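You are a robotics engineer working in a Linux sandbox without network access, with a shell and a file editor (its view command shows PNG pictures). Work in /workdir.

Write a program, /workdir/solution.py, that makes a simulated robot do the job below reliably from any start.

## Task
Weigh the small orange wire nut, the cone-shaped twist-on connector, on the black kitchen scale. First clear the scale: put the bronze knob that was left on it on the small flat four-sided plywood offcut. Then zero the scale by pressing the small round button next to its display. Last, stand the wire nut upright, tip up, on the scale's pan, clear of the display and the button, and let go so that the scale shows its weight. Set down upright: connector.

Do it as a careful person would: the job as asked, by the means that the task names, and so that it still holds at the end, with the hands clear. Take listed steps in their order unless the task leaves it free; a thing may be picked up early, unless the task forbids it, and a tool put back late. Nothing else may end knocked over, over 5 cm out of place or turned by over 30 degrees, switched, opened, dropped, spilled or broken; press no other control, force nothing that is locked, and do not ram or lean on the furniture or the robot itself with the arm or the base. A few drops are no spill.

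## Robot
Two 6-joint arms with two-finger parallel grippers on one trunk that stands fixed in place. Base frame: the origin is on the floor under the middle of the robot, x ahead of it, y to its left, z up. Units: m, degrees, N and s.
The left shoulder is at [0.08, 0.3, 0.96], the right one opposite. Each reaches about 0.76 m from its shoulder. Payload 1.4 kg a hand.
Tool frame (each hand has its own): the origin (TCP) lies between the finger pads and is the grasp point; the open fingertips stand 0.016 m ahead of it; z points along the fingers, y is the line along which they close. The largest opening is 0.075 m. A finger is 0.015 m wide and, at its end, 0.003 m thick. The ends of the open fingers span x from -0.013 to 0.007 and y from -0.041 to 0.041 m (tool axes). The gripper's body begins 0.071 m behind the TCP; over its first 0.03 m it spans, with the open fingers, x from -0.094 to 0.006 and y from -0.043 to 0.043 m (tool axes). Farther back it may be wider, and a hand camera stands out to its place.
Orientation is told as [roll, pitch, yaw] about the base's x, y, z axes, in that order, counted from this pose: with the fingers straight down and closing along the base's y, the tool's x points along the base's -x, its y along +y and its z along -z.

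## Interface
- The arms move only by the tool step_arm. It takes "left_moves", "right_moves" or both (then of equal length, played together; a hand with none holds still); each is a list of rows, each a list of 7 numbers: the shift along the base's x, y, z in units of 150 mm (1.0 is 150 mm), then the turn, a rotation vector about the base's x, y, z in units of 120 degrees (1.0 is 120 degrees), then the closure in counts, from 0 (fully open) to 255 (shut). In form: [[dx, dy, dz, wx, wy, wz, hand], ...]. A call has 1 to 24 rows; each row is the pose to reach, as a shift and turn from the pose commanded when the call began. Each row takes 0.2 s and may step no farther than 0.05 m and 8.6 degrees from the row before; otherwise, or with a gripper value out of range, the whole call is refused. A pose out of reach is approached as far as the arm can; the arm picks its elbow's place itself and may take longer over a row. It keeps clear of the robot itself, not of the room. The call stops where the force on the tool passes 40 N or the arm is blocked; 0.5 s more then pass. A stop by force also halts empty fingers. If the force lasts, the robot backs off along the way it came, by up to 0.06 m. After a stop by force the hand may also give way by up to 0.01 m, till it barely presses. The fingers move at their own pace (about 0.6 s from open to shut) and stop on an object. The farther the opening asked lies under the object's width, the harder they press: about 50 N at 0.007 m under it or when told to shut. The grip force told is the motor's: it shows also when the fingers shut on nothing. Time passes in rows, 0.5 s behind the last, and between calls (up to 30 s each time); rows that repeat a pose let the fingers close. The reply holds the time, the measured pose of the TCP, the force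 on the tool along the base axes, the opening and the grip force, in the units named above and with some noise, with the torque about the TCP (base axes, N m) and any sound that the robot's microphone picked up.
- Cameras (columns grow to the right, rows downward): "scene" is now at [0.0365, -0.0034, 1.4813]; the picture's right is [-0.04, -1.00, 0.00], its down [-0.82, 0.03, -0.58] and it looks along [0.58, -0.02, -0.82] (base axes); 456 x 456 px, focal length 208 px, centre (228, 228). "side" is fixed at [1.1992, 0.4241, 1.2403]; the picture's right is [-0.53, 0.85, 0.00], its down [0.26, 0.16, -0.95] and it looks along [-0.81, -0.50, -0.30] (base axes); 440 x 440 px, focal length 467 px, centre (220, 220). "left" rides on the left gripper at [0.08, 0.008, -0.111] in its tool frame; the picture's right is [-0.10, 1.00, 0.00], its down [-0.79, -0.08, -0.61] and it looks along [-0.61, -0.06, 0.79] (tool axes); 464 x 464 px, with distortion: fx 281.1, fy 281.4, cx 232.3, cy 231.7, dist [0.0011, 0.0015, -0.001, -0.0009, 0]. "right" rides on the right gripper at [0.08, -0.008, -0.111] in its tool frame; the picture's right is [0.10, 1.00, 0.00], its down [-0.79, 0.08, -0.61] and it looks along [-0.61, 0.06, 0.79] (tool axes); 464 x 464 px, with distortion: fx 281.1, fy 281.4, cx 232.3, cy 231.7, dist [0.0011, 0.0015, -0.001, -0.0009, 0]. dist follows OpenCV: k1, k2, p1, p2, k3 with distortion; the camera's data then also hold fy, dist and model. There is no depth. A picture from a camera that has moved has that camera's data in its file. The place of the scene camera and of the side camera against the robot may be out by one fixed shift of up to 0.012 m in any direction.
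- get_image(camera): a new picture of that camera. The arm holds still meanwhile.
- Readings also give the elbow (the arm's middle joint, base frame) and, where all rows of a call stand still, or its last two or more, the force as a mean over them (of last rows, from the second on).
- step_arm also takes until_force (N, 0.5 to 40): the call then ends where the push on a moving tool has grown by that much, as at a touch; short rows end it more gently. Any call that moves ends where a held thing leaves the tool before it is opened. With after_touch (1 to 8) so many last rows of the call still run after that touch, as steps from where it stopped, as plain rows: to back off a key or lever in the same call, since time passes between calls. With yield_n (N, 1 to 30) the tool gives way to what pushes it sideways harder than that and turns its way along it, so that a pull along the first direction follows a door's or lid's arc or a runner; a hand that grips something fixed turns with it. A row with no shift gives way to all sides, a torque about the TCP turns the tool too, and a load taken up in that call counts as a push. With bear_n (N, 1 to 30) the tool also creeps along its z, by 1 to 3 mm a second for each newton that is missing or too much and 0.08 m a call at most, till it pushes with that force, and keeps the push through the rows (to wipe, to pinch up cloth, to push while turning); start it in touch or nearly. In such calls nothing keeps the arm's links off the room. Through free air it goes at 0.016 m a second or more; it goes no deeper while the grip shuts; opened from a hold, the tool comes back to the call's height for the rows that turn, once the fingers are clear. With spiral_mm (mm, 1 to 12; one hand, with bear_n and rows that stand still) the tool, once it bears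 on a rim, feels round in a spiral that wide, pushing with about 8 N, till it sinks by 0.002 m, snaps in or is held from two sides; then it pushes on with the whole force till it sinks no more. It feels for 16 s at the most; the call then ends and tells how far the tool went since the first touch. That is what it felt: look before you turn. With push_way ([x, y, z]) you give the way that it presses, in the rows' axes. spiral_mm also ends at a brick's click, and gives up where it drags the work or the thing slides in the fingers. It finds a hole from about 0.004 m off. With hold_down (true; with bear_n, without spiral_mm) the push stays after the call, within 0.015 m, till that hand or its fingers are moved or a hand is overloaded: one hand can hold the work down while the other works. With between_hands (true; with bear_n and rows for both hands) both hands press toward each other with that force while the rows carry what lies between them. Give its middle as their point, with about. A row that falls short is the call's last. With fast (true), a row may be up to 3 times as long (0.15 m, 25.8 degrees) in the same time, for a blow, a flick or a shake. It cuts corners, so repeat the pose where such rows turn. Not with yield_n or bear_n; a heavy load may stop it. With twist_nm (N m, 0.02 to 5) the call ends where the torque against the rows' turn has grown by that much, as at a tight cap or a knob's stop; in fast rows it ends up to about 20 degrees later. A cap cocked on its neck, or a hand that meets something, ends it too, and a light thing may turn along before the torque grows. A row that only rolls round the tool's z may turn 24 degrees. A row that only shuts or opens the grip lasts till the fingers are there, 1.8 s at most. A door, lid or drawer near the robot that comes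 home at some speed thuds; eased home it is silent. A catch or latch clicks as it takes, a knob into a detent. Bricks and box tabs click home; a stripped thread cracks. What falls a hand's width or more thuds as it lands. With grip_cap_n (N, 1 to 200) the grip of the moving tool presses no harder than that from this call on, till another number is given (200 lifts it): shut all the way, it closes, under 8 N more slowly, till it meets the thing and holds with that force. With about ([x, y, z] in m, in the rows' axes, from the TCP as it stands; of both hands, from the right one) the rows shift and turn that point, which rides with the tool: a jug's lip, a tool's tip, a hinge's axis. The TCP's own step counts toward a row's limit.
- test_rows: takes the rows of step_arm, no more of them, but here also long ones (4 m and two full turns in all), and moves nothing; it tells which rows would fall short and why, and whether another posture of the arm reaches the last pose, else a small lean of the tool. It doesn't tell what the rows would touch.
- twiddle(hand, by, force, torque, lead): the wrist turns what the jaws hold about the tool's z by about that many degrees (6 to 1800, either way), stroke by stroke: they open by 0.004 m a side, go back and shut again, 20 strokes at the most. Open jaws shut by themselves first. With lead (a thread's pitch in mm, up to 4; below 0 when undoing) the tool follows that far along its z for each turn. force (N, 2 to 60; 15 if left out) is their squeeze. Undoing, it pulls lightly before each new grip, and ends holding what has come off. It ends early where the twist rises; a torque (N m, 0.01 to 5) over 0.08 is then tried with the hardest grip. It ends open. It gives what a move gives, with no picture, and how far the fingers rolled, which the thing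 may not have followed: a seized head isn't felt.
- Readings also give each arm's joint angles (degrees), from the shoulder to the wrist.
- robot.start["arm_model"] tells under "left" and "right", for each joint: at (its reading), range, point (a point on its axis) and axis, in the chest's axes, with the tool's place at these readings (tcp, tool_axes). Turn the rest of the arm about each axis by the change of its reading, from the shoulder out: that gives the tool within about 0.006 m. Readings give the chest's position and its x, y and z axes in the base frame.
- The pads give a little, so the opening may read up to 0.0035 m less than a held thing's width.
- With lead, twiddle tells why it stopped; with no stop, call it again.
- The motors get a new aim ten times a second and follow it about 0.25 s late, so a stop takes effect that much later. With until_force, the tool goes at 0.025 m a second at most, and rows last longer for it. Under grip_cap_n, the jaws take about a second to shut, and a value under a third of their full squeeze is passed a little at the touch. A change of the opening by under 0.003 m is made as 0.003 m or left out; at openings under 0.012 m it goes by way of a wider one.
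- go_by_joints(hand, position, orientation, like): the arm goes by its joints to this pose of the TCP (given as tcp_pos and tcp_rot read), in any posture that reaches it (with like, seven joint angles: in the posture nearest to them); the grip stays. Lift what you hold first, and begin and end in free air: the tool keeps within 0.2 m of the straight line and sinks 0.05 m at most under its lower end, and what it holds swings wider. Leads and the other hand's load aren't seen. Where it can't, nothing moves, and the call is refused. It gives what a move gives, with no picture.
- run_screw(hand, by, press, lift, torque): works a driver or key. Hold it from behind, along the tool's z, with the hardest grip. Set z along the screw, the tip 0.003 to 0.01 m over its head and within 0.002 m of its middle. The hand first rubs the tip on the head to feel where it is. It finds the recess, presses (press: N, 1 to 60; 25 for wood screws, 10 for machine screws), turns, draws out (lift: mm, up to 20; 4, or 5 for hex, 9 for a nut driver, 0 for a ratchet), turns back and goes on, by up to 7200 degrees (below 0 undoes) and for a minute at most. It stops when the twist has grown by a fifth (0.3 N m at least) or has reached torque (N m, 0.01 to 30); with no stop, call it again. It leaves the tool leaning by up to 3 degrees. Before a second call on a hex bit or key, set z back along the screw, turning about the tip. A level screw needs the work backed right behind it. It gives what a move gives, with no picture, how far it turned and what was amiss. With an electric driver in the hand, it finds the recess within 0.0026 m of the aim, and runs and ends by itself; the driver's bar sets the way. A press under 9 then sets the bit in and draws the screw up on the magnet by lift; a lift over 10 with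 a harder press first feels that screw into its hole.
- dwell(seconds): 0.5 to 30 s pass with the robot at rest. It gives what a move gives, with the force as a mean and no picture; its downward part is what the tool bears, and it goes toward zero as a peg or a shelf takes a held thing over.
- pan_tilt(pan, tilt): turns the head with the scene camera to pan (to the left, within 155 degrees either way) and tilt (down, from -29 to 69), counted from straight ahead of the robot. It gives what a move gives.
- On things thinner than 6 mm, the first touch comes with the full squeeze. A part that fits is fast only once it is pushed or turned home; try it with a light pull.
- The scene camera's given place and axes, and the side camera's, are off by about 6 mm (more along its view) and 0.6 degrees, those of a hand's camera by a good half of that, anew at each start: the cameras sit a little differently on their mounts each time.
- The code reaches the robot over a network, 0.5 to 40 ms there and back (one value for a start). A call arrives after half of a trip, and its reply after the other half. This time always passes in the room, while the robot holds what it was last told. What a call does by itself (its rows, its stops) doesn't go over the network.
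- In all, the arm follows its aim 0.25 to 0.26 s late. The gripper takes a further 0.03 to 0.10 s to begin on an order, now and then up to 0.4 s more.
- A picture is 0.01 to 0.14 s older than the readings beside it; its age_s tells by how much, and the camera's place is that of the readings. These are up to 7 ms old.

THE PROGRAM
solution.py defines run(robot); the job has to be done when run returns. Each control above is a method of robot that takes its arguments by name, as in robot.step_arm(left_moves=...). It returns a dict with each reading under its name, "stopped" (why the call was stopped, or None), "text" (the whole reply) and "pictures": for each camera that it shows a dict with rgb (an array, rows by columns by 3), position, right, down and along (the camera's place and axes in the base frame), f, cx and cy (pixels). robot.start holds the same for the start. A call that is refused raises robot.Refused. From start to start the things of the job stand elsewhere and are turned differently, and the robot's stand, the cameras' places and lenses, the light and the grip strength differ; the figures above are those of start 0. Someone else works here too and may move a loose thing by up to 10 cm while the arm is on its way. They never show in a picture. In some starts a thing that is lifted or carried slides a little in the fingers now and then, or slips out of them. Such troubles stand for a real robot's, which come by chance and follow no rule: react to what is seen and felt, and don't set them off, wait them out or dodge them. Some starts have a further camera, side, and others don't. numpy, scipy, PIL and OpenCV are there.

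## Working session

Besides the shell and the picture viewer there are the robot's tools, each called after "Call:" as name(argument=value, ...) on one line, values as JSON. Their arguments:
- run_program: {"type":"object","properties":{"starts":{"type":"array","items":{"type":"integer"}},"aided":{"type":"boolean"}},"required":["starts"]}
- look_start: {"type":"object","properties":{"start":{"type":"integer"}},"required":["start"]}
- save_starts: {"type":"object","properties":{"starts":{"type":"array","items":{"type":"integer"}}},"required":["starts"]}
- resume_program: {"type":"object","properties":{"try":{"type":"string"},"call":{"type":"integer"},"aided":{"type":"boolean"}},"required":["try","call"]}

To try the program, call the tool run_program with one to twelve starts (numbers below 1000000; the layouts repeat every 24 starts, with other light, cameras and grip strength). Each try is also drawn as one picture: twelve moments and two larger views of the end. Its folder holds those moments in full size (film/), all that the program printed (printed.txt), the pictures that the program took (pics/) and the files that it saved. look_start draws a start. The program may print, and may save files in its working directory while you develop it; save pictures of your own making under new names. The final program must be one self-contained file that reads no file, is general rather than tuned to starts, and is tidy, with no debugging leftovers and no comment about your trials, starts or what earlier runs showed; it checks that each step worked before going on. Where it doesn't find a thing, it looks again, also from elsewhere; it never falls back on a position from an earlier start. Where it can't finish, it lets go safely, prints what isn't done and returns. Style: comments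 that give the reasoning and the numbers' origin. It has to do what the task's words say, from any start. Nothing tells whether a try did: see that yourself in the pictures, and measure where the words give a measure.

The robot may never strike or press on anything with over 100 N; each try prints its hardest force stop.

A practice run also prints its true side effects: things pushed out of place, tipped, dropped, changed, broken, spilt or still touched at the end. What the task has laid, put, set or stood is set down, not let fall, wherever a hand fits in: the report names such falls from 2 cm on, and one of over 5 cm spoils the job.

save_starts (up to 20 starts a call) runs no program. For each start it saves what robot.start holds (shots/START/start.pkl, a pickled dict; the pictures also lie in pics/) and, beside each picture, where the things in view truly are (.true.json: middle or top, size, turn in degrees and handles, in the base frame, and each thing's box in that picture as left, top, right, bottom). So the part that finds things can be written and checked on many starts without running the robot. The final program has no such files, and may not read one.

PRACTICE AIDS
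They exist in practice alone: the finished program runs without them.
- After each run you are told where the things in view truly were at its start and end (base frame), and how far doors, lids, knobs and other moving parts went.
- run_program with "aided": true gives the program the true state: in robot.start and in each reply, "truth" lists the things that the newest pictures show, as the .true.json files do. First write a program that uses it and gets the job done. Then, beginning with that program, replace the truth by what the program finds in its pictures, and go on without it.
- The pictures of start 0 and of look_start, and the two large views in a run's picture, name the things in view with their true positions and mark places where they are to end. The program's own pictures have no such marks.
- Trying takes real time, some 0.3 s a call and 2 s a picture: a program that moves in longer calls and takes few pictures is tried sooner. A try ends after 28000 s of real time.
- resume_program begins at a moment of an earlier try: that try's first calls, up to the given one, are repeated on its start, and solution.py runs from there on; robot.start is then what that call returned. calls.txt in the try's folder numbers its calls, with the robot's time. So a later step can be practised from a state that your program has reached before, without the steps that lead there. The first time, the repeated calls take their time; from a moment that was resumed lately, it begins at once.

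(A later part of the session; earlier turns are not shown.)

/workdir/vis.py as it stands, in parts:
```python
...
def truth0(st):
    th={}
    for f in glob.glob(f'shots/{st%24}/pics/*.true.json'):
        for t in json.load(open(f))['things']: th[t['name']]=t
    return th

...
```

```bash
cd /workdir && cat lib.py | head -60; python - <<'E'
from lib import *
np.set_printoptions(precision=3,suppress=True)
for s in range(24):
    t=truth0(s)
    g=lambda n:np.array(t[n]['centre'][:2]) if n in t else np.full(2,np.nan)
    sc,k,o,n=map(g,('kitchen scale','bronze cabinet knob','plywood offcut','wire connector'))
    R=lambda p:np.round([np.hypot(p[0]-.08,p[1]-.3),np.hypot(p[0]-.08,p[1]+.3)],2)
    print(s,'scale',sc,'yaw %.0f'%t['kitchen scale']['yaw'],'off',o,'nut',n,'reach L/R knob',R(k),'off',R(o),'nut',R(n))
E
```

```text
import pickle,time,sys,glob
for _f in sorted(glob.glob('/workdir/src/[a-y]_*.py')):exec(compile(open(_f).read(),_f,'exec'))
from vis import truth,tile,free_mask,truth0
np.set_printoptions(suppress=True,linewidth=200,precision=1)
def load(run):
    return pickle.load(open(f'/workdir/runs/{run}/log.pkl','rb'))
def view_of(d):
    v=View(d['shot']);v.eye,v.axes=d['eye'],d['axes'];v.free=np.unpackbits(d['free'])[:464*464].reshape(464,464)
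    return v,Slab(d['scale'][0],d['scale'][1],SCALE_HALF)
class _R: pass
def arms(st=0):
    r=_R();r.start=pickle.load(open(f'/workdir/shots/{st}/start.pkl','rb'));return Arm(r,'left'),Arm(r,'right')
0 scale [0.65 0.  ] yaw -90 off [ 0.658 -0.272] nut [0.701 0.257] reach L/R knob [0.63 0.67] off [0.81 0.58] nut [0.62 0.83]
1 scale [0.65 0.  ] yaw -90 off [ 0.502 -0.206] nut [0.616 0.125] reach L/R knob [0.63 0.58] off [0.66 0.43] nut [0.56 0.68]
2 scale [ 0.65 -0.05] yaw -90 off [ 0.603 -0.37 ] nut [0.67  0.265] reach L/R knob [0.71 0.63] off [0.85 0.53] nut [0.59 0.82]
3 scale [0.65 0.1 ] yaw -90 off [ 0.653 -0.107] nut [0.731 0.212] reach L/R knob [0.58 0.63] off [0.7 0.6] nut [0.66 0.83]
4 scale [0.65 0.  ] yaw -90 off [ 0.672 -0.175] nut [0.738 0.182] reach L/R knob [0.62 0.62] off [0.76 0.61] nut [0.67 0.82]
5 scale [0.65 0.05] yaw -90 off [ 0.516 -0.138] nut [0.724 0.332] reach L/R knob [0.71 0.74] off [0.62 0.47] nut [0.64 0.9 ]
6 scale [0.65 0.  ] yaw -90 off [ 0.572 -0.261] nut [0.598 0.109] reach L/R knob [0.57 0.63] off [0.75 0.49] nut [0.55 0.66]
7 scale [0.65 0.05] yaw -90 off [ 0.648 -0.114] nut [0.715 0.241] reach L/R knob [0.59 0.65] off [0.7 0.6] nut [0.64 0.83]
8 scale [0.65 0.05] yaw -90 off [ 0.604 -0.146] nut [0.712 0.249] reach L/R knob [0.6  0.64] off [0.69 0.55] nut [0.63 0.84]
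9 scale [0.65 0.05] yaw -90 off [ 0.577 -0.156] nut [0.698 0.226] reach L/R knob [0.59 0.65] off [0.67 0.52] nut [0.62 0.81]
10 scale [0.65 0.  ] yaw -90 off [ 0.694 -0.235] nut [0.643 0.171] reach L/R knob [0.62 0.63] off [0.81 0.62] nut [0.58 0.73]
11 scale [0.65 0.  ] yaw -90 off [ 0.644 -0.237] nut [0.648 0.13 ] reach L/R knob [0.65 0.71] off [0.78 0.57] nut [0.59 0.71]
12 scale [0.65 0.05] yaw -90 off [ 0.598 -0.257] nut [0.614 0.156] reach L/R knob [0.62 0.61] off [0.76 0.52] nut [0.55 0.7 ]
13 scale [0.65 0.  ] yaw -90 off [ 0.682 -0.168] nut [0.645 0.222] reach L/R knob [0.69 0.65] off [0.76 0.62] nut [0.57 0.77]
14 scale [ 0.65 -0.05] yaw -90 off [ 0.571 -0.35 ] nut [0.722 0.247] reach L/R knob [0.67 0.63] off [0.81 0.49] nut [0.64 0.84]
15 scale [0.65 0.05] yaw -90 off [ 0.577 -0.161] nut [0.655 0.23 ] reach L/R knob [0.64 0.66] off [0.68 0.52] nut [0.58 0.78]
16 scale [ 0.65 -0.1 ] yaw -90 off [ 0.68  -0.265] nut [0.699 0.097] reach L/R knob [0.67 0.58] off [0.82 0.6 ] nut [0.65 0.74]
17 scale [0.7  0.05] yaw -90 off [ 0.63  -0.139] nut [0.794 0.314] reach L/R knob [0.74 0.76] off [0.7  0.57] nut [0.71 0.94]
18 scale [ 0.65 -0.05] yaw -90 off [ 0.545 -0.218] nut [0.586 0.095] reach L/R knob [0.67 0.66] off [0.7  0.47] nut [0.55 0.64]
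19 scale [0.65 0.05] yaw -90 off [ 0.543 -0.188] nut [0.58  0.301] reach L/R knob [0.62 0.62] off [0.67 0.48] nut [0.5  0.78]
20 scale [0.65 0.05] yaw -90 off [ 0.668 -0.202] nut [0.569 0.209] reach L/R knob [0.57 0.66] off [0.77 0.6 ] nut [0.5  0.71]
21 scale [0.65 0.05] yaw -90 off [ 0.676 -0.165] nut [0.625 0.325] reach L/R knob [0.63 0.69] off [0.76 0.61] nut [0.55 0.83]
22 scale [0.65 0.  ] yaw -90 off [ 0.609 -0.262] nut [0.642 0.186] reach L/R knob [0.64 0.63] off [0.77 0.53] nut [0.57 0.74]
23 scale [0.65 0.  ] yaw -90 off [ 0.519 -0.236] nut [0.614 0.158] reach L/R knob [0.68 0.65] off [0.69 0.44] nut [0.55 0.7 ]
```

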